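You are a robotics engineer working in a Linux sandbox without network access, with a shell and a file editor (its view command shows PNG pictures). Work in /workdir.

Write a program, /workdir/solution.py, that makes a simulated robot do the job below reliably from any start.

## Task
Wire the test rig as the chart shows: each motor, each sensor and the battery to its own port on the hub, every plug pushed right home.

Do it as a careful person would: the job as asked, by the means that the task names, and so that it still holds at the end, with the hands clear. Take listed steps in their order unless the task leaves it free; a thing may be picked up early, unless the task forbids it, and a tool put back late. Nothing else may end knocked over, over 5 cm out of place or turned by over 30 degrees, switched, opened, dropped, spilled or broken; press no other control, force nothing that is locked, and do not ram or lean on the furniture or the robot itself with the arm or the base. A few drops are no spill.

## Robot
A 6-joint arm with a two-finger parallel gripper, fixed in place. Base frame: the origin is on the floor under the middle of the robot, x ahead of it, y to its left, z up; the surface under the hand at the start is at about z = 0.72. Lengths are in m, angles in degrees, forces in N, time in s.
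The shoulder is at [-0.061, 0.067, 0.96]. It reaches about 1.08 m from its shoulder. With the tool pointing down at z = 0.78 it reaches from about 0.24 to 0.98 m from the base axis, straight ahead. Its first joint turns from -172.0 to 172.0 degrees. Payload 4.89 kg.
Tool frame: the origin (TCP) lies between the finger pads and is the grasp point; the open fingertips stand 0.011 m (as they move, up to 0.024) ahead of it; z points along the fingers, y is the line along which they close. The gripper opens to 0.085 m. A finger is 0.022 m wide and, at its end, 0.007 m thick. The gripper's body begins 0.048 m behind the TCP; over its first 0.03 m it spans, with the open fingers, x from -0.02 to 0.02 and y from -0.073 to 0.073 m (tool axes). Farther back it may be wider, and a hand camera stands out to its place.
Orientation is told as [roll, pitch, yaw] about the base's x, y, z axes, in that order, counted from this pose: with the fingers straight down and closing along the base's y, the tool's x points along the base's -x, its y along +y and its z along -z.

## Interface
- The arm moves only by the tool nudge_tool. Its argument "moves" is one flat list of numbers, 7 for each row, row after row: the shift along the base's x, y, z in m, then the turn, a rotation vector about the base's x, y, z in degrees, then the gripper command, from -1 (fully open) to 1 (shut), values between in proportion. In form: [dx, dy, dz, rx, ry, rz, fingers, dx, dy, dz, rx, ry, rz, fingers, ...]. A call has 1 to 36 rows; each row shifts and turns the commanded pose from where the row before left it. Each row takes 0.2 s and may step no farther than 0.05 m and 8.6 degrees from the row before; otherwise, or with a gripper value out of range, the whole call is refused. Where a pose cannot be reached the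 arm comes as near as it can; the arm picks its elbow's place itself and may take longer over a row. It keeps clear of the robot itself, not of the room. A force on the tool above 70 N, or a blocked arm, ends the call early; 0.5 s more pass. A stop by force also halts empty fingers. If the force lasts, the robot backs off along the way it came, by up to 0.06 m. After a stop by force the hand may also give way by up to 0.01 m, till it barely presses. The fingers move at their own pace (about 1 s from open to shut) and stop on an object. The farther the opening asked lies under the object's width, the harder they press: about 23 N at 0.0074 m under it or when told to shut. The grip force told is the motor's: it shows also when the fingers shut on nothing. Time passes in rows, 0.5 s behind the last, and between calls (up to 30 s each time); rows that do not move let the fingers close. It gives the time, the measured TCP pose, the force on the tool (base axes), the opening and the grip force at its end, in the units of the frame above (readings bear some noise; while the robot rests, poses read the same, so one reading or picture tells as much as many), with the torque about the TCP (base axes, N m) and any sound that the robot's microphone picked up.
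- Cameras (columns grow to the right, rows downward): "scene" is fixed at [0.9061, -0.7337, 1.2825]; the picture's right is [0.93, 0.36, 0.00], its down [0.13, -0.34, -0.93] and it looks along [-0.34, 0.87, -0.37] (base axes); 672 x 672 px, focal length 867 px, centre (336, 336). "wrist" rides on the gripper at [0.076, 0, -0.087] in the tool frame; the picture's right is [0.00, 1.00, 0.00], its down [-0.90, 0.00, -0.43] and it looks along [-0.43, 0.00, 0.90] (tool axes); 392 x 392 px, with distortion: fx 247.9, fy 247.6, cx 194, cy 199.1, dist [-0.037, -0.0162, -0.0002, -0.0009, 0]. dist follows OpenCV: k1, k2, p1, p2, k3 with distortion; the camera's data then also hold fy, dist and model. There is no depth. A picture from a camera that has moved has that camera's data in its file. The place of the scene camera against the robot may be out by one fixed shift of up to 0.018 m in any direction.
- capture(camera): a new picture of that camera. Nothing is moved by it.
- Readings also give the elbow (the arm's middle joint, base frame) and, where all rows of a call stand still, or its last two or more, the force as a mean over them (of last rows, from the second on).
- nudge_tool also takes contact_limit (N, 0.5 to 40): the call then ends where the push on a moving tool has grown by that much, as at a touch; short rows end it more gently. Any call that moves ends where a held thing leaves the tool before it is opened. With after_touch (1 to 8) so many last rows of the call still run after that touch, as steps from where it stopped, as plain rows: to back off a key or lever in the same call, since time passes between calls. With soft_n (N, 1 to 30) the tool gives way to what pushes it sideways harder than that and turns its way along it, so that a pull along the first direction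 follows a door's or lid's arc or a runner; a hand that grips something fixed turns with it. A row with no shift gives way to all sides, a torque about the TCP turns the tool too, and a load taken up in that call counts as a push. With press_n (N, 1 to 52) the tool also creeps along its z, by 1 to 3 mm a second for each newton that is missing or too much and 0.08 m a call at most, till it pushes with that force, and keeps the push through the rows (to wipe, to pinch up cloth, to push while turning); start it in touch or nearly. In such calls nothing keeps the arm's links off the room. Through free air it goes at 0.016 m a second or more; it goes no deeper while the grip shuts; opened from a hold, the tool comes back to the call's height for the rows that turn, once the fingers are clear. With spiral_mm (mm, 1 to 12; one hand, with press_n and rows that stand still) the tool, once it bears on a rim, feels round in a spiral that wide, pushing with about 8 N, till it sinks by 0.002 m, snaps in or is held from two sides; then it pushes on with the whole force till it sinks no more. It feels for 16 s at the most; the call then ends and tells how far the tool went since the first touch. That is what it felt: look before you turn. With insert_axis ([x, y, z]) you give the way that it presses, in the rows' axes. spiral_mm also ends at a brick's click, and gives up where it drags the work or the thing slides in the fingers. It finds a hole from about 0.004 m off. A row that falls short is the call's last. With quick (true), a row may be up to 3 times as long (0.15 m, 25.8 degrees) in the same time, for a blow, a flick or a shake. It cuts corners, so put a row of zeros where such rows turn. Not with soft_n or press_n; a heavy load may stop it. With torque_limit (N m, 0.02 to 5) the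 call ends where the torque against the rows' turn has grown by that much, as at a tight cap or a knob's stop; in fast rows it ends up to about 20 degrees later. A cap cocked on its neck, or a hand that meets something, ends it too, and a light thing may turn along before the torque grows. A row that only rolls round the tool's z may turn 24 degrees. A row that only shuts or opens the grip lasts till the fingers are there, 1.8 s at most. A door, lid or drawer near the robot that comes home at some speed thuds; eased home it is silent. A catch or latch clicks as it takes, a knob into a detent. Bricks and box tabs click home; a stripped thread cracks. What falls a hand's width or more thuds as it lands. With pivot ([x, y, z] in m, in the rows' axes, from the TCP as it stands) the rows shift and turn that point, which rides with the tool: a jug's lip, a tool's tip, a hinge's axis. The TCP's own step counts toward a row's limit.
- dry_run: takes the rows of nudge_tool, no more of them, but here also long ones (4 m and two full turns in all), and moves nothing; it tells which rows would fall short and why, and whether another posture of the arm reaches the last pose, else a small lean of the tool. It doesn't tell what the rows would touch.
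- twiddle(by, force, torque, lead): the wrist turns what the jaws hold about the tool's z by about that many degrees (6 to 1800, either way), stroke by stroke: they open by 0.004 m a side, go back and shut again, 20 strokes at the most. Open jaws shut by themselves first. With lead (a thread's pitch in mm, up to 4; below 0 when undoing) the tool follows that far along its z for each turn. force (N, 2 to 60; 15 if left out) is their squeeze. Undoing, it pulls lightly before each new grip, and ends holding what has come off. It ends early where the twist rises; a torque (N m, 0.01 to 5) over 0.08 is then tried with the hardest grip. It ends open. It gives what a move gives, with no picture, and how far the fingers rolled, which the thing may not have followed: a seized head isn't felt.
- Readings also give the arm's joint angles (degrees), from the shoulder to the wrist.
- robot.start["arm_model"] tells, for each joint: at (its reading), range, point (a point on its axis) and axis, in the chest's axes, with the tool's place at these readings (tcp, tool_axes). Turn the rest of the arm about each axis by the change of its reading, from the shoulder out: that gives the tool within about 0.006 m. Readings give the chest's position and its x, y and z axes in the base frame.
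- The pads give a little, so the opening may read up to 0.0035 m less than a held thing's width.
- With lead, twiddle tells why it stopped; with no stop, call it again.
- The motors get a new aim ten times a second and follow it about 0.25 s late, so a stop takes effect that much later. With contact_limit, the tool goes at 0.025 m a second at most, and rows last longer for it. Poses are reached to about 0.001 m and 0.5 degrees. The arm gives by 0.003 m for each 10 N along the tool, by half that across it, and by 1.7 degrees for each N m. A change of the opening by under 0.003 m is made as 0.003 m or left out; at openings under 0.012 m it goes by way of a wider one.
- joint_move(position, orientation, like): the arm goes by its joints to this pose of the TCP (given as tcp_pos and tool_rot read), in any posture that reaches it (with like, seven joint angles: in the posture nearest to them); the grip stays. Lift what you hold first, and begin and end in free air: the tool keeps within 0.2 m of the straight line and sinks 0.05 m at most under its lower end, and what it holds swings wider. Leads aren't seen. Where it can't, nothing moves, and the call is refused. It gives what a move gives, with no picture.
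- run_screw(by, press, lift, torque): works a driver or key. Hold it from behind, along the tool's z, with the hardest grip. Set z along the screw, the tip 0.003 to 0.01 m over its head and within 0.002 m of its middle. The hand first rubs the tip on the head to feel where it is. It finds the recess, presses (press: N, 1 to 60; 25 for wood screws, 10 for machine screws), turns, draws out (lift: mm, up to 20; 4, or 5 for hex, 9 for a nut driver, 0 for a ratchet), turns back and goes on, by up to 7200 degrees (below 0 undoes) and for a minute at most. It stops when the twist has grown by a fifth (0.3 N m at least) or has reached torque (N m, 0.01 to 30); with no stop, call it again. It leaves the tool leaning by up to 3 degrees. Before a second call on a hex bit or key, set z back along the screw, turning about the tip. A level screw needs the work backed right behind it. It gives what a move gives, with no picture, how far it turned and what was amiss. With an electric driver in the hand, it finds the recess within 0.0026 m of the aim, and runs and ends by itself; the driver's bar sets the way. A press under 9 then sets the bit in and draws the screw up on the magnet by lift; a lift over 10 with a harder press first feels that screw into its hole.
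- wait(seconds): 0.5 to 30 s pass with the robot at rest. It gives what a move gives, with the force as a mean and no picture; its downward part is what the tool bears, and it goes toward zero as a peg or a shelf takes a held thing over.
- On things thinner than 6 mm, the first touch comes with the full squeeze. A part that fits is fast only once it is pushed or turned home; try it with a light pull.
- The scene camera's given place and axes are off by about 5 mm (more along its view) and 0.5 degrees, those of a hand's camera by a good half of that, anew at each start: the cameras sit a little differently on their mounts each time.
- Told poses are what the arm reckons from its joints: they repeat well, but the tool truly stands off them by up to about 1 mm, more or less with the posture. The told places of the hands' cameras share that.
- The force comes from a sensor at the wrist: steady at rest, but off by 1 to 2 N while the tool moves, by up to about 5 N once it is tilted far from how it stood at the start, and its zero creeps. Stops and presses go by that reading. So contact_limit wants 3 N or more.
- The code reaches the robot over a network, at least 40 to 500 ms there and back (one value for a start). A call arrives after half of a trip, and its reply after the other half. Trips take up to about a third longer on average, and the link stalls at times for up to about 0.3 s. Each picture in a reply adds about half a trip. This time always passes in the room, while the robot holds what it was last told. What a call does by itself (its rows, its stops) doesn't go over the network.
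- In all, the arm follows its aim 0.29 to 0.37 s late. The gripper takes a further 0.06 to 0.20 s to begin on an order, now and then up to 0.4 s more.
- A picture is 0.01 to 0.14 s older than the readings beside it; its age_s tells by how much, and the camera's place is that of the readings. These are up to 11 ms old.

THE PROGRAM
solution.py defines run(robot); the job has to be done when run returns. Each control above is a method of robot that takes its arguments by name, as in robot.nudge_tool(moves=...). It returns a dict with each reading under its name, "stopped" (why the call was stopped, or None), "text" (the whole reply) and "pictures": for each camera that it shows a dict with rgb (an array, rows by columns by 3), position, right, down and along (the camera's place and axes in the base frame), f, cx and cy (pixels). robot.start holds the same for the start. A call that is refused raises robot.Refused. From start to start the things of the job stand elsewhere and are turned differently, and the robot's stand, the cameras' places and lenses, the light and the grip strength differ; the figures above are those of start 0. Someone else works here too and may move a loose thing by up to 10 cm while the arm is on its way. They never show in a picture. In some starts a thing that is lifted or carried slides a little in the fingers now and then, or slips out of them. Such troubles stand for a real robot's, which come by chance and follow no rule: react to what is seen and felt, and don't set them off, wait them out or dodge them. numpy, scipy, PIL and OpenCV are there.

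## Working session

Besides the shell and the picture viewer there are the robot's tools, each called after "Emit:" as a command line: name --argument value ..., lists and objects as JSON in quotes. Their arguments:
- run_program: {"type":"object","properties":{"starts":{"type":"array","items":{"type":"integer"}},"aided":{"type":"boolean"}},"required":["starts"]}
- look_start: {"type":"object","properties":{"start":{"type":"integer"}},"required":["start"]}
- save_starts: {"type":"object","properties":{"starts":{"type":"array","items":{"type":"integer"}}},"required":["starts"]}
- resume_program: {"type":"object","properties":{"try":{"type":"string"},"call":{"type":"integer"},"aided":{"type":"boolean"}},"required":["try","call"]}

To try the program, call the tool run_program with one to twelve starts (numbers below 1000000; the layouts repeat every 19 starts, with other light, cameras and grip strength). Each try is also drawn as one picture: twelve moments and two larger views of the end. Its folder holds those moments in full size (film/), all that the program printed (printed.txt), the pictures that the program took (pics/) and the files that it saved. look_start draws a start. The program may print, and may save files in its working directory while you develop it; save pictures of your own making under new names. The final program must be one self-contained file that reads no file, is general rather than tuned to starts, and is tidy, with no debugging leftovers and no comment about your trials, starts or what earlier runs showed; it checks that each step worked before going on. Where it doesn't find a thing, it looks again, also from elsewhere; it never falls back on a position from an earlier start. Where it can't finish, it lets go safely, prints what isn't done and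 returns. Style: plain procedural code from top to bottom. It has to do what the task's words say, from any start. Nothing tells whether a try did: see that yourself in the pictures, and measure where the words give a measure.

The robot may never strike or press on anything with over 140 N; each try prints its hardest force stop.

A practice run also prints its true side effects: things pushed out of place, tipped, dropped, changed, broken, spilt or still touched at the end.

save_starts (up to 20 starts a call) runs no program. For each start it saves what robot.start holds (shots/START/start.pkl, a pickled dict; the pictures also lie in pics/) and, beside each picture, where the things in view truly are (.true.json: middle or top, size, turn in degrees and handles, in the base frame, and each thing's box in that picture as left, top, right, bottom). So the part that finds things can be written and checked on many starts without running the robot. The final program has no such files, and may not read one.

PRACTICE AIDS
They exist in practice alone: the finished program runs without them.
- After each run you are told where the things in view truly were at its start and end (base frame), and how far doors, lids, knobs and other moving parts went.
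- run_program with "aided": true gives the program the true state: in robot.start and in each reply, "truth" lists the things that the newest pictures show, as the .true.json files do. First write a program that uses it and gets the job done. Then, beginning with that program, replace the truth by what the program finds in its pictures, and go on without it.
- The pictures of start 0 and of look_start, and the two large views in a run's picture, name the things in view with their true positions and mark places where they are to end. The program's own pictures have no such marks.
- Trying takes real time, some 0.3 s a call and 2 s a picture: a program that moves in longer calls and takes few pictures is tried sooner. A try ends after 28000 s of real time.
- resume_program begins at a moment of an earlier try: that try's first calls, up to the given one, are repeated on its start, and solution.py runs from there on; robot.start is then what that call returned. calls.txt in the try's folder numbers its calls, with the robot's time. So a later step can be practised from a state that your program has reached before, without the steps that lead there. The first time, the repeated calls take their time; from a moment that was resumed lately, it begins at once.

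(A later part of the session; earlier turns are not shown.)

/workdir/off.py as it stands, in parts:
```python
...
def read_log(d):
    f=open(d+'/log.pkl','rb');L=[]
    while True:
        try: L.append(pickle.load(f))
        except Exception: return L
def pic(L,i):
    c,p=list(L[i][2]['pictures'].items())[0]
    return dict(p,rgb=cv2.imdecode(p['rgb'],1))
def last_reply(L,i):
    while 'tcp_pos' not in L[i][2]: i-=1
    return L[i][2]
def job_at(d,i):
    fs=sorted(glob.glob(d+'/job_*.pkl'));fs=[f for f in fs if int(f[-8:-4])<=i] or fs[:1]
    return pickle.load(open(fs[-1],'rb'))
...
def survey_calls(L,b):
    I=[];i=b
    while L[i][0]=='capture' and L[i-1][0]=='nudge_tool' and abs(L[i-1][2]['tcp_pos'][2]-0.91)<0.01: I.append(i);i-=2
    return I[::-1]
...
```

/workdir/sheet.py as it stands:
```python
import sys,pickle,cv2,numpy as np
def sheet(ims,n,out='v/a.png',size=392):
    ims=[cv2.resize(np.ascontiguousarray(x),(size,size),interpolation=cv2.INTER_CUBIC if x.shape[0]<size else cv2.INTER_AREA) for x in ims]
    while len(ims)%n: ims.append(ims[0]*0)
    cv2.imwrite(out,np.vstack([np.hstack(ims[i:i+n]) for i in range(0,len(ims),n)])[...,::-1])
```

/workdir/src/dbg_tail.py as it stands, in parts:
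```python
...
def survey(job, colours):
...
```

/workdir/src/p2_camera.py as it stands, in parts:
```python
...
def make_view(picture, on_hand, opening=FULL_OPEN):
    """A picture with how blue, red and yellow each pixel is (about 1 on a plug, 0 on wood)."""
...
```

```bash
cd /workdir; cat src/p7_insert.py src/p8_plan.py src/dbg_tail.py
```

```text
# ---------------------------------------------------------------- carrying and plugging in

CARRY_Z = 0.053


def holds_plug(job, within=0.0006):
    return abs(job["reply"]["gripper_width"] - BODY[1]) < within


def tool_for(held, centre, yaw=0.0):
    """The tool's place, yaw and pitch that put the held plug level at this centre."""
    return np.asarray(centre[:3]) - turn(yaw, -held[4]) @ held[:3], yaw, -held[4]


def carry(job, held, centre, yaw):
    """Lifts the held plug over the other leads and brings it to a place; False if it is lost or its cable catches."""
    tool, height = tool_pose(job), CARRY_Z + 0.015 * min(job["setbacks"] // 3, 2)
    above = tool_for(held, (*(centre[:2] - 0.025 * heading(yaw)[:2]), height), yaw)
    stops = [((*tool[:2], above[0][2]), *tool[3:5]), above, tool_for(held, centre, yaw)]
    if tool[0] > -0.05:
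        stops.insert(1, ((-0.06, tool[1], above[0][2]), *tool[3:5]))
    for stop in stops:
        arrived = any(job["reply"]["gripper_width"] > BODY[2] and move(job, *stop, step=0.005, contact_limit=min(5 + job["setbacks"] / 2, 9))
                      for _ in range(2))
        if not arrived:
            return False
    return job["reply"]["gripper_width"] > BODY[2]


def put_down(job, plug, held, pose, yaw=None):
    """Lays the held plug on the table in this pose, or where it gets stuck on the way; True if it got there."""
    arrived = carry(job, held, pose[:3] + [0, 0, 0.009], pose[3] if yaw is None else yaw)
    tool = tool_pose(job)
    if set_grip(job, 0.0) > 0.01:
        shift(job, (0, 0, max(BODY[2] / 2 - (turn(0, tool[4]) @ held[:3])[2], TIP + 0.003) - tool[2]), step=0.005, contact_limit=4)
    plug["pose"], job["last"] = np.array([*on_plug(tool, held[:3])[:2], BODY[2] / 2, wrap(tool[3]), 0, 0]), (np.ones(2), False)
    note("  put", arrived, (plug["pose"][[0, 1, 3]] * [1e3, 1e3, 1]).round())
    let_go(job, 0.028)
    return arrived


def rear_offset(job, colour, held):
    """How much farther ahead the held plug's rear edge shows than where it was gripped; 0 if it is not clear."""
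    view, offsets = look(job), np.arange(-0.014, 0.0141, 0.00025)
    lines = np.array([[(offset - BODY[0] / 2, aside, 0.0005 - BODY[2] / 2) for offset in offsets] for aside in (-0.007, -0.006, 0.006, 0.007)])
    tint = sample(view["tint"][..., colour], project(job, view, on_plug(tool_pose(job), on_plug(held, lines))))
    sums = np.cumsum(np.clip(tint / max(np.percentile(tint, 85), 0.4), 0, 1).mean(0))
    rises = (sums[16:] - 2 * sums[8:-8] + sums[:-16]) / 8
    return offsets[8 + rises.argmax()] - 0.0008 if rises.max() > 0.35 else 0.0


def guesses(held, offset):
    """The poses that the plug may have in the hand, the likeliest first, as far as they leave the fingers room."""
    slides = [np.zeros(6)]
    if abs(offset) > 0.0013:
        ahead, up = np.array([offset, 0, 0, 0, 0, 0]), np.array([0, 0, offset / 0.55, 0, 0, 0])
        slides = [ahead, up, (ahead + up) / 2] if offset > 0 else [up, ahead, (ahead + up) / 2]
    errors = [(0, 0, 0, 0, 5, 0), (0, 0, 0, 0, -5, 0), (0, 0, 0.002, 0, 0, 0), (0, 0, -0.002, 0, 0, 0), (0, 0.002, 0, 0, 0, 0), (0, -0.002, 0, 0, 0, 0)]
    poses = [held + slide for slide in slides] + [held + slides[0] + error for error in errors]
    fronts = np.array([(0.011, 0, -TIP), (0.011, 0, 0.036 - TIP)])
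    return [pose for pose in poses if -TIP - 0.004 < pose[2] < -0.01 and pose[0] < 0.02 and pose[4] < 40
            and ((fronts - pose[:3]) @ turn(0, pose[4]))[:, 0].max() < BODY[0] / 2 - 0.0005][:7]


def ease_off(job):
    """Takes back the push of the hand."""
    for _ in range(5):
        push = -tool_force(job)[0]
        if push < 3.0:
            break
        shift(job, (-push / 4500, 0, 0), rest=1)


def push_home(job, colour, held):
    """Pushes the plug along the port's axis; True once it has snapped in and goes no farther."""
    def gap():
        return -on_plug(tool_pose(job), held[:3])[0] - BODY[0] / 2

    job["heard"] = ""
    shift(job, (gap() + 0.012, 0, 0), step=0.002, contact_limit=21)
    if "snap" not in job["heard"] and gap() < NOSE[colour] - 0.003:
        shift(job, (gap() + 0.012, 0, 0), step=0.002, contact_limit=float(np.clip(30 + tool_force(job)[0], 5, 30)))
    note("   push gap %.1f" % (gap() * 1000), job["heard"])
    if "snap" in job["heard"]:
        shift(job, (0.008, 0, 0), step=0.001, contact_limit=float(np.clip(21 + tool_force(job)[0], 4, 21)))
    ease_off(job)
    return "snap" in job["heard"]


def insert(job, colour, held, name):
    """Aims the held plug at a port and pushes it home, with other guesses if it misses; True once it is seated."""
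    offset = rear_offset(job, colour, held)
    note("  offset %.1f" % (offset * 1000))
    for guess in guesses(held, offset):
        place, _, pitch = tool_for(guess, (-BODY[0] / 2 - NOSE[colour] - 0.004 - abs(offset), PORTS[name][0], PORT_Z))
        move(job, place, 0.0, pitch, step=0.004, rest=1, contact_limit=6)
        home_in(job, place, 0.0, pitch)
        if not holds_plug(job):
            break
        if push_home(job, colour, guess):
            return True
        shift(job, (place[0] - 0.003 - tool_pose(job)[0], 0, 0), step=0.003, rest=1, contact_limit=20)
    return False


def take_hold(job, plug, goal, crowded=False):
    """Grips a loose plug; gives its pose in the hand and whether the grip is a clean one, or None if it is not had this time."""
    place, pulled = job["last"]
    stuck = np.linalg.norm(plug["pose"][:2] - place) < 0.01
    job["last"], job["setbacks"] = (plug["pose"][:2], False), job["setbacks"] + 1
    views, there = inspect(job, plug)
    if not there and not stuck and plug["sureness"] > 2.8:
        note("  not there")
        return None, False
    lean = lean_for(job, [plug["pose"], goal])
    grip = plan_grip(job, views, plug, lean, (SHALLOW,) if crowded or lean else (DEEP, SHALLOW)) if there else dict(cost=np.inf)
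    note("  pose", (plug["pose"] * [1e3, 1e3, 1e3, 1, 1, 1]).round(1), "c%.0f" % grip["cost"], "" if grip["cost"] == np.inf else "a%.0f h%.0f L%.0f" % (*[(grip[k] - plug["pose"][:3]) @ heading(plug["pose"][3]) * 1e3 for k in ("down", "hold")], lean))
    plug["stirred"] = plug["mate"]["stirred"] = True
    if grip["cost"] == np.inf or (not pulled if stuck else grip["cost"] > 15 + 15 * job["setbacks"]):
        job["last"] = job["last"][0], True
        if pull_free(job, views, plug) or grip["cost"] == np.inf:
            return None, False
    ahead = on_plug(plug["pose"], list(itertools.product(np.arange(0.018, 0.03, 0.002), (-0.012, -0.008, 0.008, 0.012), (0.004, 0.009))))
    opening = grip_plug(job, grip)
    note("  opening %.1f" % (opening * 1000))
    held = in_hand(job, plug["pose"])
    if opening < 0.012:
        let_go(job, grip["opening"])
        return None, False
    if grip["combs"] or clutter_at(job, views, ahead).max() > 0.6:
        note("  shed")
        shift(job, -0.04 * heading(plug["pose"][3]) + [0, 0, 0.003], step=0.004, contact_limit=5)
    if abs(opening - BODY[2]) < 0.0012:
        roll_over(job)
    elif abs(wrap(grip["yaw"] - plug["pose"][3])) > 90:
        put_down(job, plug, held, pose_near(job, plug), grip["yaw"] - np.clip(wrap(plug["pose"][3]), -90, 90))
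        plug["pose"][3] += 180
    else:
        return held, holds_plug(job, 0.0003) and np.linalg.norm(grip["down"] - grip["hold"]) < 0.009
    return None, False


def pose_near(job, plug):
    return free_pose(job, plug, plug["pose"][1] + np.arange(-0.05, 0.051, 0.01))


def park(job, plug, y):
    """One go at laying a loose plug aside, at this y."""
    held, _ = take_hold(job, plug, free_pose(job, plug, [y]))
    if held is not None and put_down(job, plug, held, free_pose(job, plug, [y])):
        job["setbacks"] = 0


def plug_in(job, plug, name):
    """One go at bringing a loose plug into a port, or at least into a better place for that."""
    crowded = any(abs(PORTS[other][0] - PORTS[name][0]) < 0.04 for other in job["seated"])
    held, clean = take_hold(job, plug, seated_pose(name), crowded)
    if held is None:
        return
    if (clean or job["setbacks"] > 3 and holds_plug(job)) and carry(job, held, port_place(name) + [-0.042, 0, 0.005], 0.0):
        if insert(job, plug["colour"], held, name):
            plug["port"], plug["pose"], job["setbacks"] = name, seated_pose(name), 0
            job["seated"].append(name)
            let_go(job, NARROW)
            return
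    note("  back", job["reply"]["gripper_width"], job["reply"]["stopped"])
    put_down(job, plug, held, pose_near(job, plug))


def grip_seated(job, name):
    """Grips the plug that is in a port; False if the fingers do not find it there."""
    tips = seated_pose(name)[:3] + [HOLD - 0.001 - job["proud"].get(name, 0.0), 0, SHALLOW - BODY[2] / 2]
    return come_down(job, tips, 0.0, lean_for(job, [seated_pose(name)]), NARROW) and set_grip(job, 0.0) > BODY[2]


def press_again(job, name):
    """Pushes a seated plug right home, in case a tug on its cable has drawn it out a little."""
    gripped = grip_seated(job, name)
    x = tool_pose(job)[0]
    if gripped:
        shift(job, (0.014, 0, 0), step=0.002, contact_limit=21)
        ease_off(job)
    note("  press", name, gripped, "%.1f" % ((tool_pose(job)[0] - x) * 1000))
    let_go(job, NARROW)


def unplug(job, plug):
    if grip_seated(job, plug["port"]):
        held = in_hand(job, plug["pose"])
        shift(job, (-0.025, 0, 0), step=0.003, contact_limit=25)
        job["seated"].remove(plug["port"])
        put_down(job, plug, held, pose_near(job, plug))
    else:
        let_go(job, NARROW)


# ---------------------------------------------------------------- the order of the work

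def hanging_loop(link):
    """Points along which a lead will lie once it joins two ports."""
    right, left = sorted(PORTS[name][0] for name in link)
    far = -0.042 - np.sqrt(((CABLE - 0.06) / 2) ** 2 - min((left - right - 0.06) / 2, 0.17) ** 2)
    corners = np.array([(0, right), (-0.06, right), (far, (left + right) / 2 - 0.045), (far, (left + right) / 2 + 0.045), (-0.06, left), (0, left)])
    return np.vstack([np.linspace(first, second, 15) for first, second in zip(corners, corners[1:])])


def left_end_first(plug):
    """A lead's plugs, first the one that goes to the left port if the cable is to lie without a curl."""
    steps = np.diff(plug["cable"], axis=0)
    if len(steps) * STRIDE < CABLE / 2:
        left = plug["pose"][1] > plug["mate"]["pose"][1]
    else:
        angles = np.degrees(np.unwrap(np.arctan2(steps[:, 1], steps[:, 0])))
        left = angles[-1] - angles[0] + wrap(plug["pose"][3]) - wrap(plug["mate"]["pose"][3]) > 0
    return (plug, plug["mate"]) if left else (plug["mate"], plug)


def coverage(job, plug):
    """How much cable lies where the fingers would take a plug, from 0 to 1."""
    pose = plug["pose"]
    near = nearest_views(job, job["views"], pose, 4)
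    return min(finger_clutter(job, near, np.array([*pose[:2], SHALLOW]), pose[3], 0.0, [HOLD], BODY[1] / 2 + 0.003, 0.026)[0] / 60, 1.0)


def outward(leads, side):
    """The leads from the inside out toward this side; of two that lie together, the covered one comes first."""
    return sorted(leads, key=lambda lead: sum(side * plug["pose"][1] - 0.04 * plug["covered"] for plug in lead))


def making_way(job, link, leads):
    """The plugs of other leads that must be laid aside lest this link cover them, the outermost first, each with its new y."""
    loop, moves = hanging_loop(link), []
    for side in (1, -1):
        taken, pushed = -np.inf, False
        own = [lead for lead in leads if side == (1 if lead[0]["colour"] < max(PORTS[link[0]][1], RED) else -1)]
        for plug in (plug for lead in outward(own, side) for plug in lead[::-side]):
            x, y = plug["pose"][:2]
            under = np.hypot(loop[:, 0] - x, np.maximum(side * (y - loop[:, 1]), 0)).min() < 0.034
            pushed = under or (pushed and side * y < taken - 0.018)
            if pushed:
                ports = [*link] + [name for name in job["seated"] if PORTS[name][1] == plug["colour"]]
                y = side * max(taken, max(side * PORTS[name][0] for name in ports) + 0.045)
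                moves.insert(0, (plug, y))
            taken = max(taken, side * y + 0.048)
    return moves


def first_end(job, lead, link):
    """Which end of a lead goes in first: the one that moves away from the other, else the handier one."""
    def cost(end):
        y, port, mate = lead[end]["pose"][1], PORTS[link[end]][0], lead[1 - end]["pose"][1]
        return 40 * max(0.045 + (mate - port) * (1, -1)[end], 0) + 2 * abs(port - y) + lead[end]["covered"] + 0.5 * job["tries"][link[end]]

    end = min((0, 1), key=cost)
    return lead[end], link[end]


def next_step(job):
    """The next plug to move, and the port that it goes into or the y at which it is laid aside; None if there is none."""
    loose = sorted((plug for plug in all_plugs(job) if not plug["port"]), key=lambda plug: -plug["pose"][0])
    leads = [left_end_first(plug) for plug in loose if plug["mate"]["pose"] is not None and not plug["mate"]["port"] and id(plug) < id(plug["mate"])]
    begun = {job["chart"][plug["mate"]["port"]]: plug for plug in loose if plug["mate"]["port"]}
    for plug in loose:
        plug["covered"] = coverage(job, plug)
    for name in [*begun, *DEVICES]:
        link = tuple(sorted((name, job["chart"][name]), key=PORTS.get, reverse=True))
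        fitting = outward([lead for lead in leads if lead[0]["colour"] == PORTS[name][1]], np.sign(PORTS[name][0]))
        if name in job["seated"] or max(job["tries"][port] for port in link) >= MOST_TRIES:
            continue
        if name in begun:
            step, others = (begun[name], name), leads
        elif fitting and job["chart"][name] not in job["seated"]:
            step, others = first_end(job, fitting[0], link), [lead for lead in leads if lead is not fitting[0]]
        else:
            continue
        moves = making_way(job, link, others) if job["tries"][link] < MOST_TRIES else []
        job["tries"][link if moves else step[1]] += 1
        return moves[0] if moves else step
    return None


def wrong_plugs(job):
    """The seated plugs that are at odds with the chart, the one seated last first."""
    wrong = [plug for plug in all_plugs(job) if misplaced(job, plug["port"], plug["mate"]["port"])]
    return sorted(wrong, key=lambda plug: -job["seated"].index(plug["port"]))


def wire(job):
    """Looks, does the one thing that is due, and looks again, till all plugs are in and have been pressed home."""
    colours, pressed, mended = COLOURS, False, []
    for _ in range(MOST_ROUNDS):
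        survey(job, colours)
        proud = [name for name in job["proud"] if mended.count(name) < 3]
        wrong, colours = wrong_plugs(job), COLOURS
        if proud:
            note("proud", {k: round(v * 1e3, 1) for k, v in job["proud"].items()})
            mended += proud
            for name in proud:
                press_again(job, name)
        elif wrong:
            note("unplug", wrong[0]["port"])
            unplug(job, wrong[0])
        elif step := next_step(job):
            plug, goal = step
            note(f"t={job['reply']['t']:.0f}", goal if goal in PORTS else "%s>%.0f" % ("BRY"[plug["colour"]], goal * 1e3), (plug["pose"][:2] * 1000).round())
            (plug_in if goal in PORTS else park)(job, plug, goal)
            colours, pressed = (plug["colour"],), False
            if plug["port"] and plug["mate"]["port"]:
                colours = tuple(colour for colour in COLOURS if colour == plug["colour"] or set(ports_of(colour)) - set(job["seated"]))
        elif not pressed:
            for name in sorted(job["seated"], key=PORTS.get):
                press_again(job, name)
            pressed = True
        else:
            return
    survey(job, COLOURS)


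def run(robot):
    job = dict(robot=robot, reply=robot.start, rig=np.array([0.0, 0.0, TABLE_Z, 0.0]), mount=np.zeros(6), width=FULL_OPEN,
               heard="", seated=[], proud={}, plugs={}, odds={}, tries=collections.Counter(), setbacks=0, last=(np.ones(2), False))
    views = find_rig(job)
    if not views or not calibrate(job, views):
        print("Not done: the rig was not found, so nothing is wired.")
        return
    move(job, (-0.1, 0.1, 0.2))
    links = read_chart(job)
    move(job, (-0.1, 0.1, 0.22))
    if not links:
        print("Not done: the chart could not be read, so nothing is wired.")
        return
    note(links, job["rig"].round(4))
    job["chart"] = dict(links + [link[::-1] for link in links])
    wire(job)
    move(job, (-0.2, 0.0, 0.3), width=FULL_OPEN)
    faulty = set(PORTS) - set(job["seated"]) | set(job["proud"]) | {plug["port"] for plug in wrong_plugs(job)}
    for device, port in links:
        if faulty & {device, port}:
            print(f"Not done: {device} is not properly wired to {port}.")
    if not faulty:
        print("All seven leads are wired as the chart shows.")


LOG = []
def note(*a):
    with open("notes.txt", "a") as f: print(f"[{len(LOG) - 1}]", *a, file=f)

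def show_map(t):
    t=np.clip(t,0,1);im=np.full(t.shape,40.,np.float32)
    for c,rgb in enumerate(((70,130,255),(255,40,40),(255,230,0))): im=im*(1-t[...,c:c+1])+t[...,c:c+1]*np.array(rgb)
    return im.astype(np.uint8)

_build, _survey, _LAST = build_map, survey, {}
def build_map(job, views):
    _LAST["s"] = _build(job, views)
    return _LAST["s"]
def survey(job, colours):
    import pickle, time
    t0 = time.process_time()
    _survey(job, colours)
    im = show_map(from_above(_LAST["s"]) * 0.7)
    txt = " s%d" % len(job["seated"])
    for c in colours:
        P = job["plugs"][c]; o = sorted(job["odds"][c].items(), key=lambda kv: kv[1])
        txt += " %s%s m%s" % ("BRY"[c], [round(p.get("sureness", 0), 1) for p in P if not p["port"]], round(o[1][1]) if len(o) > 1 else "")
        for (i, j), col in zip(o[0][0], ((255,255,255),(0,255,0),(255,0,255))):
            for p in (P[i], P[j]):
                if p["pose"] is None: continue
                cv2.polylines(im,[(to_cell(on_plug(p['pose'],[[-.014,-.009,0],[.014,-.009,0],[.02,0,0],[.014,.009,0],[-.014,.009,0]]))*16).astype(np.int32)],True,col,1,cv2.LINE_AA,4)
                cv2.polylines(im,[(to_cell(p["cable"])*16).astype(np.int32)],False,col,1,cv2.LINE_AA,4)
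    cv2.putText(im, str(len(LOG) - 1), (140, 420), 0, 0.8, (255, 255, 255), 2)
    cv2.imwrite("map_%04d.png" % (len(LOG) - 1), im[..., ::-1])
    pickle.dump({k: v for k, v in job.items() if k not in ("robot", "views", "clutter")}, open("job_%04d.pkl" % (len(LOG) - 1), "wb"))
    note("survey", len(job["views"]), txt, "cpu %.0f" % (time.process_time() - t0))

_run = run
def run(robot):
    import pickle, time
    cv2.setNumThreads(1)
    out = open("log.pkl", "wb")
    def keep(item):
        LOG.append(item[0]); pickle.dump(item, out); out.flush()
    keep(("start", {}, dict(robot.start)))
    class Rec:
        start = robot.start
        Refused = robot.Refused
        def __getattr__(self, name):
            def f(**k):
                r = getattr(robot, name)(**k)
                d = dict(r)
                if d.get("pictures"):
                    d["pictures"] = {c: dict(p, rgb=cv2.imencode(".jpg", np.ascontiguousarray(p["rgb"]), [cv2.IMWRITE_JPEG_QUALITY, 97, cv2.IMWRITE_JPEG_SAMPLING_FACTOR, cv2.IMWRITE_JPEG_SAMPLING_FACTOR_444])[1]) for c, p in d["pictures"].items()}
                keep((name, k, d))
                return r
            return f
    t0 = time.time()
    try:
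        _run(Rec())
    finally:
        print("real", round(time.time() - t0), "cpu", round(time.process_time()))
```

```bash
cd /workdir; cat off.py brief.py maps.py calls.py pics.py force.py; ls runs/011_start3 runs/011_start16 | head -80; du -sh runs; df -h /workdir
```

```text
import pickle,time,glob,sys,os
for f in sorted(glob.glob('/workdir/src/p[0-9]*.py')): exec(compile(open(f).read(),f,'exec'))
np.set_printoptions(precision=4,suppress=True,linewidth=200)
cv2.setNumThreads(1)
from sheet import sheet
def note(*a): print(*a)
COLOUR_NAMES=("blue","red","yellow")
def load_old(d):
    L=pickle.load(open(d+'/log.pkl','rb'));rig,mount=pickle.load(open(d+'/cal.pkl','rb'))
    job=dict(rig=rig,mount=mount,seated=[],plugs={},odds={},tries={});V=[];w=0.085
    for n,k,r in L:
        if 'gripper_width' in r: w=r['gripper_width']
        if n=='capture' and k['camera']=='wrist': V.append((r['pictures']['wrist'],w))
    return job,V,L
def read_log(d):
    f=open(d+'/log.pkl','rb');L=[]
    while True:
        try: L.append(pickle.load(f))
        except Exception: return L
def pic(L,i):
    c,p=list(L[i][2]['pictures'].items())[0]
    return dict(p,rgb=cv2.imdecode(p['rgb'],1))
def last_reply(L,i):
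    while 'tcp_pos' not in L[i][2]: i-=1
    return L[i][2]
def job_at(d,i):
    fs=sorted(glob.glob(d+'/job_*.pkl'));fs=[f for f in fs if int(f[-8:-4])<=i] or fs[:1]
    return pickle.load(open(fs[-1],'rb'))
def view_at(job,L,i):
    class R:
        def capture(s,camera): return dict(pictures={camera:pic(L,i)})
    return look(dict(job,robot=R(),reply=last_reply(L,i)),L[i][1]['camera'])
def caps(L,a,b): return [i for i in range(a,min(b+1,len(L))) if L[i][0]=='capture']
def show_map(t):
    t=np.clip(t,0,1);im=np.full(t.shape,40.,np.float32)
    for c,rgb in enumerate(((70,130,255),(255,40,40),(255,230,0))): im=im*(1-t[...,c:c+1])+t[...,c:c+1]*np.array(rgb)
    return im.astype(np.uint8)
def survey_calls(L,b):
    I=[];i=b
    while L[i][0]=='capture' and L[i-1][0]=='nudge_tool' and abs(L[i-1][2]['tcp_pos'][2]-0.91)<0.01: I.append(i);i-=2
    return I[::-1]
def surveys(d): return sorted(int(f[-8:-4]) for f in glob.glob(d+'/job_*.pkl'))
def true_plugs(job,L,i):
    while 'truth' not in L[i][2]: i-=1
    o,ax=rig_frame(job)
    return [(COLOUR_NAMES.index(t['name'].split()[0]),(np.array(t['centre'])-o)@ax,t.get('yaw',0)+90-job['rig'][3],t.get('tilt')) for t in L[i][2]['truth'] if t['name'].endswith('plug')]
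import sys,re,os
f=sys.argv[1];a=int(sys.argv[2]) if len(sys.argv)>2 else 0;b=int(sys.argv[3]) if len(sys.argv)>3 else 1e9
lines=[];out=''
for l in open(f+'/notes.txt'):
    m=re.match(r'\[(\d+)\] +(.*)',l)
    if not m or not a<=int(m[1])<=b: continue
    t=re.sub(r'\s+',' ',m[2]).replace('[ ','[').replace(' ]',']')
    t=re.sub(r'np.float\d+\((.*?)\)',r'\1',t)
    if t.startswith('survey'):
        lines.append(out);t=re.sub(r' cpu.*','',t[7:])
        def low(m):
            v=[x for x in m[1].split(', ') if x and float(x)<3.3];return '['+' '.join(v)+']' if v else ''
        t=re.sub(r' m60| m(?= |$)','',re.sub(r'\[(.*?)\]',low,t));out=m[1]+' '+t
    elif t.startswith('t='): out+=' | '+t.split()[1]
    elif t.startswith('pose'):
        v=[float(x) for x in re.search(r'\[(.*)\]',t)[1].split()];out+=' (%s)%s'%(' '.join('%.0f'%x for x in (v if v[4] or v[5] else v[:2]+v[3:4])),t.split(']')[1].replace(' a-2 h-2','').replace(' L0',''))
    elif t.startswith('opening'): out+=' w'+t.split()[1]
    elif t.startswith('offset'): out+=' o'+t.split()[1] if abs(float(t.split()[1]))>1.0 else ''
    elif t.startswith('push'): out+=(' OK' if abs(float(t.split()[2]))<1.2 else ' OK'+t.split()[2]) if 'snap' in t else ' x'+t.split()[2]
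    elif t.startswith('press'): out+=' P'+(t[5:] if 'False' in t or float(t.split()[-1])>1.0 else '')
    elif t.startswith('[('): pass
    elif t.startswith('put'): out+=' put'+t[8:] if 'True' in t else ' '+t
    else: out+=' '+t[:60]
lines.append(out)
if os.environ.get('ALL'): print('\n'.join(lines))
else:
    o=''
    for l in lines:
        m=re.fullmatch(r'\d+ (\d|10|12|14) s\d+[ BRY]*(m[3-5]\d[ BRY]*)* \| ([\w>-]+) \(\S+ \S+ \S+\) c\d+( a\S+ h\S+)?( L\S+)? w(17\.\d|18\.[0-3])( shed)?( o-?1\.\d)? (OK|put \[.*\])',l)
        o+=' '+m[3] if m else '\n'+l+'\n'
    print(re.sub(r'\n+','\n',o).strip())
import sys,glob,cv2,numpy as np
d=sys.argv[1];a,b=int(sys.argv[2]),int(sys.argv[3]);x0,x1=(int(sys.argv[4]),int(sys.argv[5])) if len(sys.argv)>4 else (130,1130)
fs=[f for f in sorted(glob.glob(d+'/map_*.png')) if a<=int(f[-8:-4])<=b];o=[]
for f in fs:
    im=cv2.imread(f);im[395:430,130:230]=40;im=im[15:345,x0:x1].copy();cv2.putText(im,f[-8:-4],(5,320),0,0.7,(255,255,255),2);im[-1]=200;im[:,-1]=200;o.append(im)
n=max(1,2000//(x1-x0))
while len(o)%n:o.append(o[0]*0)
im=np.vstack([np.hstack(o[i:i+n]) for i in range(0,len(o),n)]);cv2.imwrite('v/a.png',im);print(len(fs),im.shape)
exec(open('off.py').read())
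d=sys.argv[1];L=read_log(d)
for i in range(int(sys.argv[2]),int(sys.argv[3])+1):
    n,k,r=L[i]
    if n=='nudge_tool':
        job=job_at(d,i);job['reply']=r
        x=[l[:90] for l in r['text'].splitlines() if not l.startswith(('t:','tcp','tool_rot','contact_f','mean f','moment','gripper_w','grasp_f','joint','elbow','chest','stopped in row'))]
        print(i,'%.0f'%r['t'],' '.join('%.1f'%v for v in tool_pose(job)*[1e3,1e3,1e3,1,1,1]),'F',' '.join('%.0f'%v for v in tool_force(job)),'w%.1f'%(r['gripper_width']*1e3),k.get('contact_limit',''),'STOP '+r['stopped'][15:50] if r['stopped'] else '',*x)
    else: print(i,n)
exec(open('off.py').read())
# usage: pics.py n half run:call[:cx:cy] ...
n=int(sys.argv[1]);h=int(sys.argv[2]);ims=[];Ls={}
for a in sys.argv[3:]:
    p=a.split(':');d=glob.glob('runs/'+p[0])[0] if '_' in p[0] else d
    if '_' in p[0]: p=p[1:]
    if d not in Ls: Ls[d]=read_log(d)
    i=int(p[0])
    while Ls[d][i][0]!='capture': i+=1
    cx,cy=(int(p[1]),int(p[2])) if len(p)>2 else (196,196)
    cx,cy=np.clip([cx,cy],h,392-h)
    im=cv2.resize(pic(Ls[d],i)['rgb'][cy-h:cy+h,cx-h:cx+h][::-1,::-1],(392,392),interpolation=cv2.INTER_CUBIC)
    cv2.putText(im,d[-2:]+':'+str(i),(5,25),0,0.7,(255,255,255),2);ims.append(im)
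sheet(ims,n)
exec(open('off.py').read())
for d in sys.argv[1:]:
    L=read_log(d)
    for i,(n,k,r) in enumerate(L):
        if n=='nudge_tool' and r['stopped'] and not k.get('contact_limit') or n=='nudge_tool' and np.linalg.norm(r['contact_force'])>36:
            print(d,i,k.get('contact_limit'),r['stopped'],np.round(r['contact_force']))
        elif n=='nudge_tool' and r['stopped'] and 'changed by' not in r['stopped']: print(d,i,r['stopped'])
runs/011_start16:
calls.txt
film
film.png
job_0058.pkl
job_0097.pkl
job_0134.pkl
job_0173.pkl
job_0210.pkl
job_0252.pkl
job_0299.pkl
job_0334.pkl
job_0383.pkl
job_0425.pkl
job_0477.pkl
job_0521.pkl
job_0568.pkl
job_0601.pkl
job_0641.pkl
job_0679.pkl
job_0717.pkl
job_0754.pkl
job_0793.pkl
job_0835.pkl
job_0875.pkl
job_0905.pkl
job_0935.pkl
job_0974.pkl
job_1019.pkl
job_1060.pkl
job_1104.pkl
job_1240.pkl
job_1275.pkl
job_1311.pkl
job_1351.pkl
job_1386.pkl
job_1521.pkl
job_1557.pkl
job_1592.pkl
job_1628.pkl
job_1662.pkl
job_1698.pkl
job_1733.pkl
job_1867.pkl
job_1903.pkl
job_1938.pkl
job_1972.pkl
job_2005.pkl
job_2038.pkl
job_2073.pkl
job_2109.pkl
job_2144.pkl
job_2180.pkl
job_2219.pkl
job_2359.pkl
job_2394.pkl
job_2429.pkl
log.pkl
map_0058.png
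map_0097.png
map_0134.png
map_0173.png
map_0210.png
map_0252.png
map_0299.png
map_0334.png
map_0383.png
map_0425.png
map_0477.png
map_0521.png
map_0568.png
map_0601.png
map_0641.png
map_0679.png
map_0717.png
map_0754.png
map_0793.png
map_0835.png
map_0875.png
map_0905.png
3.3G	runs
Filesystem      Size  Used Avail Use% Mounted on
/dev/vda        252G  4.9G   77G   7% /
```

```bash
cd /workdir; for s in 3 5 11; do ls -la --time-style=full-iso runs/011_start$s | grep -v job_ | grep -v map_; tail -3 runs/011_start$s/calls.txt; tail -3 runs/011_start$s/notes.txt; done; dmesg 2>/dev/null | tail -20; cat /sys/fs/cgroup/memory.max /sys/fs/cgroup/memory.events 2>/dev/null
```

```text
total 6888
drwxr-xr-x  4 agent agent    4096 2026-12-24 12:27:13.990308542 +0000 .
drwxr-xr-x 43 agent agent    4096 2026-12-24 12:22:45.042308542 +0000 ..
-rw-r--r--  1 agent agent    1901 1970-01-01 00:00:00.000000000 +0000 calls.txt
drwxr-xr-x  2 agent agent    4096 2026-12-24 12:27:13.846308542 +0000 film
-rw-r--r--  1 agent agent 1118396 1970-01-01 00:00:00.000000000 +0000 film.png
-rw-r--r--  1 agent agent 5319409 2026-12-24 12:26:59.594308542 +0000 log.pkl
-rw-r--r--  1 agent agent     597 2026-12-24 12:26:35.563158714 +0000 notes.txt
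drwxr-xr-x  2 agent agent    4096 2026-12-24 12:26:59.588085084 +0000 pics
-rw-r--r--  1 agent agent       0 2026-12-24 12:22:13.802308542 +0000 printed.txt
-rw-r--r--  1 agent agent   77100 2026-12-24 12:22:13.064683354 +0000 solution.py
93 166.4 s capture
94 168.4 s nudge_tool
95 168.7 s capture
[66]   pose [ -73.7 -401.2    7.5   27.7    0.     0. ] c0 a-2 h-2 L0
[71]   opening 17.9
[76]   put True [ -81. -449.   14.]
total 17196
drwxr-xr-x  4 agent agent     4096 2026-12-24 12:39:08.374308542 +0000 .
drwxr-xr-x 43 agent agent     4096 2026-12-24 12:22:45.042308542 +0000 ..
-rw-r--r--  1 agent agent     8116 1970-01-01 00:00:00.000000000 +0000 calls.txt
drwxr-xr-x  2 agent agent     4096 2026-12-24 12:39:08.110308542 +0000 film
-rw-r--r--  1 agent agent  1091730 1970-01-01 00:00:00.000000000 +0000 film.png
-rw-r--r--  1 agent agent 12975835 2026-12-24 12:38:40.842308542 +0000 log.pkl
-rw-r--r--  1 agent agent     2765 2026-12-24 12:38:20.998308542 +0000 notes.txt
drwxr-xr-x  2 agent agent    12288 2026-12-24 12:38:40.831155499 +0000 pics
-rw-r--r--  1 agent agent        0 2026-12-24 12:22:15.331787917 +0000 printed.txt
-rw-r--r--  1 agent agent    77100 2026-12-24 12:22:14.450308542 +0000 solution.py
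375 597.8 s capture
376 600.1 s nudge_tool
377 600.2 s capture
[354]   opening 18.0
[358]   offset 0.2
[361]    push gap -0.0 heard: snap
total 7184
drwxr-xr-x  4 agent agent    4096 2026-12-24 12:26:41.638308542 +0000 .
drwxr-xr-x 43 agent agent    4096 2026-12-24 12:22:45.042308542 +0000 ..
-rw-r--r--  1 agent agent    1901 1970-01-01 00:00:00.000000000 +0000 calls.txt
drwxr-xr-x  2 agent agent    4096 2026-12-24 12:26:41.582308542 +0000 film
-rw-r--r--  1 agent agent 1089708 1970-01-01 00:00:00.000000000 +0000 film.png
-rw-r--r--  1 agent agent 5617809 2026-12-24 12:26:30.104534073 +0000 log.pkl
-rw-r--r--  1 agent agent     597 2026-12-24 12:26:08.726308542 +0000 notes.txt
drwxr-xr-x  2 agent agent    4096 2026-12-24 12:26:30.093317563 +0000 pics
-rw-r--r--  1 agent agent       0 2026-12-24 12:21:43.407235777 +0000 printed.txt
-rw-r--r--  1 agent agent   77100 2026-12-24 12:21:42.732428765 +0000 solution.py
93 147.7 s capture
94 149.5 s nudge_tool
95 149.6 s capture
[66]   pose [-144.  -371.2    7.5   -4.7    0.     0. ] c0 a-2 h-2 L0
[71]   opening 18.0
[76]   put True [-170. -449.  -29.]
```

```bash
cd /workdir; cat > r1.py <<'E'
exec(open('off.py').read())
import resource,tracemalloc
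d=sys.argv[1];L=read_log(d);b=len(L)-1
print(len(L),[x[0] for x in L[-4:]])
I=survey_calls(L,b);print(I)
job=job_at(d,b)
pics_=[pic(L,i) for i in I];reps=[last_reply(L,i) for i in I];job['reply']=reps[-1];del L
print('rss',resource.getrusage(0).ru_maxrss/1e3)
it=iter(zip(pics_,reps))
def look_from(job,place):
    p,r=next(it);return make_view(p,True,r['gripper_width'])
def rise(*a):pass
t=time.time()
try: survey(job,eval(sys.argv[2]))
except StopIteration: print('wants more views')
print(time.time()-t,'rss',resource.getrusage(0).ru_maxrss/1e3)
E
python3 r1.py runs/011_start3 "(2,)"; python3 r1.py runs/011_start11 "(2,)"; python3 r1.py runs/011_start5 "(0,1,2)"
```

```text
96 ['nudge_tool', 'capture', 'nudge_tool', 'capture']
[81, 83, 85, 87, 89, 91, 93, 95]
rss 107.144
12.501832008361816 rss 366.3
96 ['nudge_tool', 'capture', 'nudge_tool', 'capture']
[81, 83, 85, 87, 89, 91, 93, 95]
rss 107.764
11.720499992370605 rss 357.8
378 ['nudge_tool', 'capture', 'nudge_tool', 'capture']
[367, 369, 371, 373, 375, 377]
rss 120.064
wants more views
0.19911718368530273 rss 156.436
```

```bash
cd /workdir; python3 maps.py runs/011_start16 520 1110 100 760
```

```text
16 (1980, 1980, 3)
```

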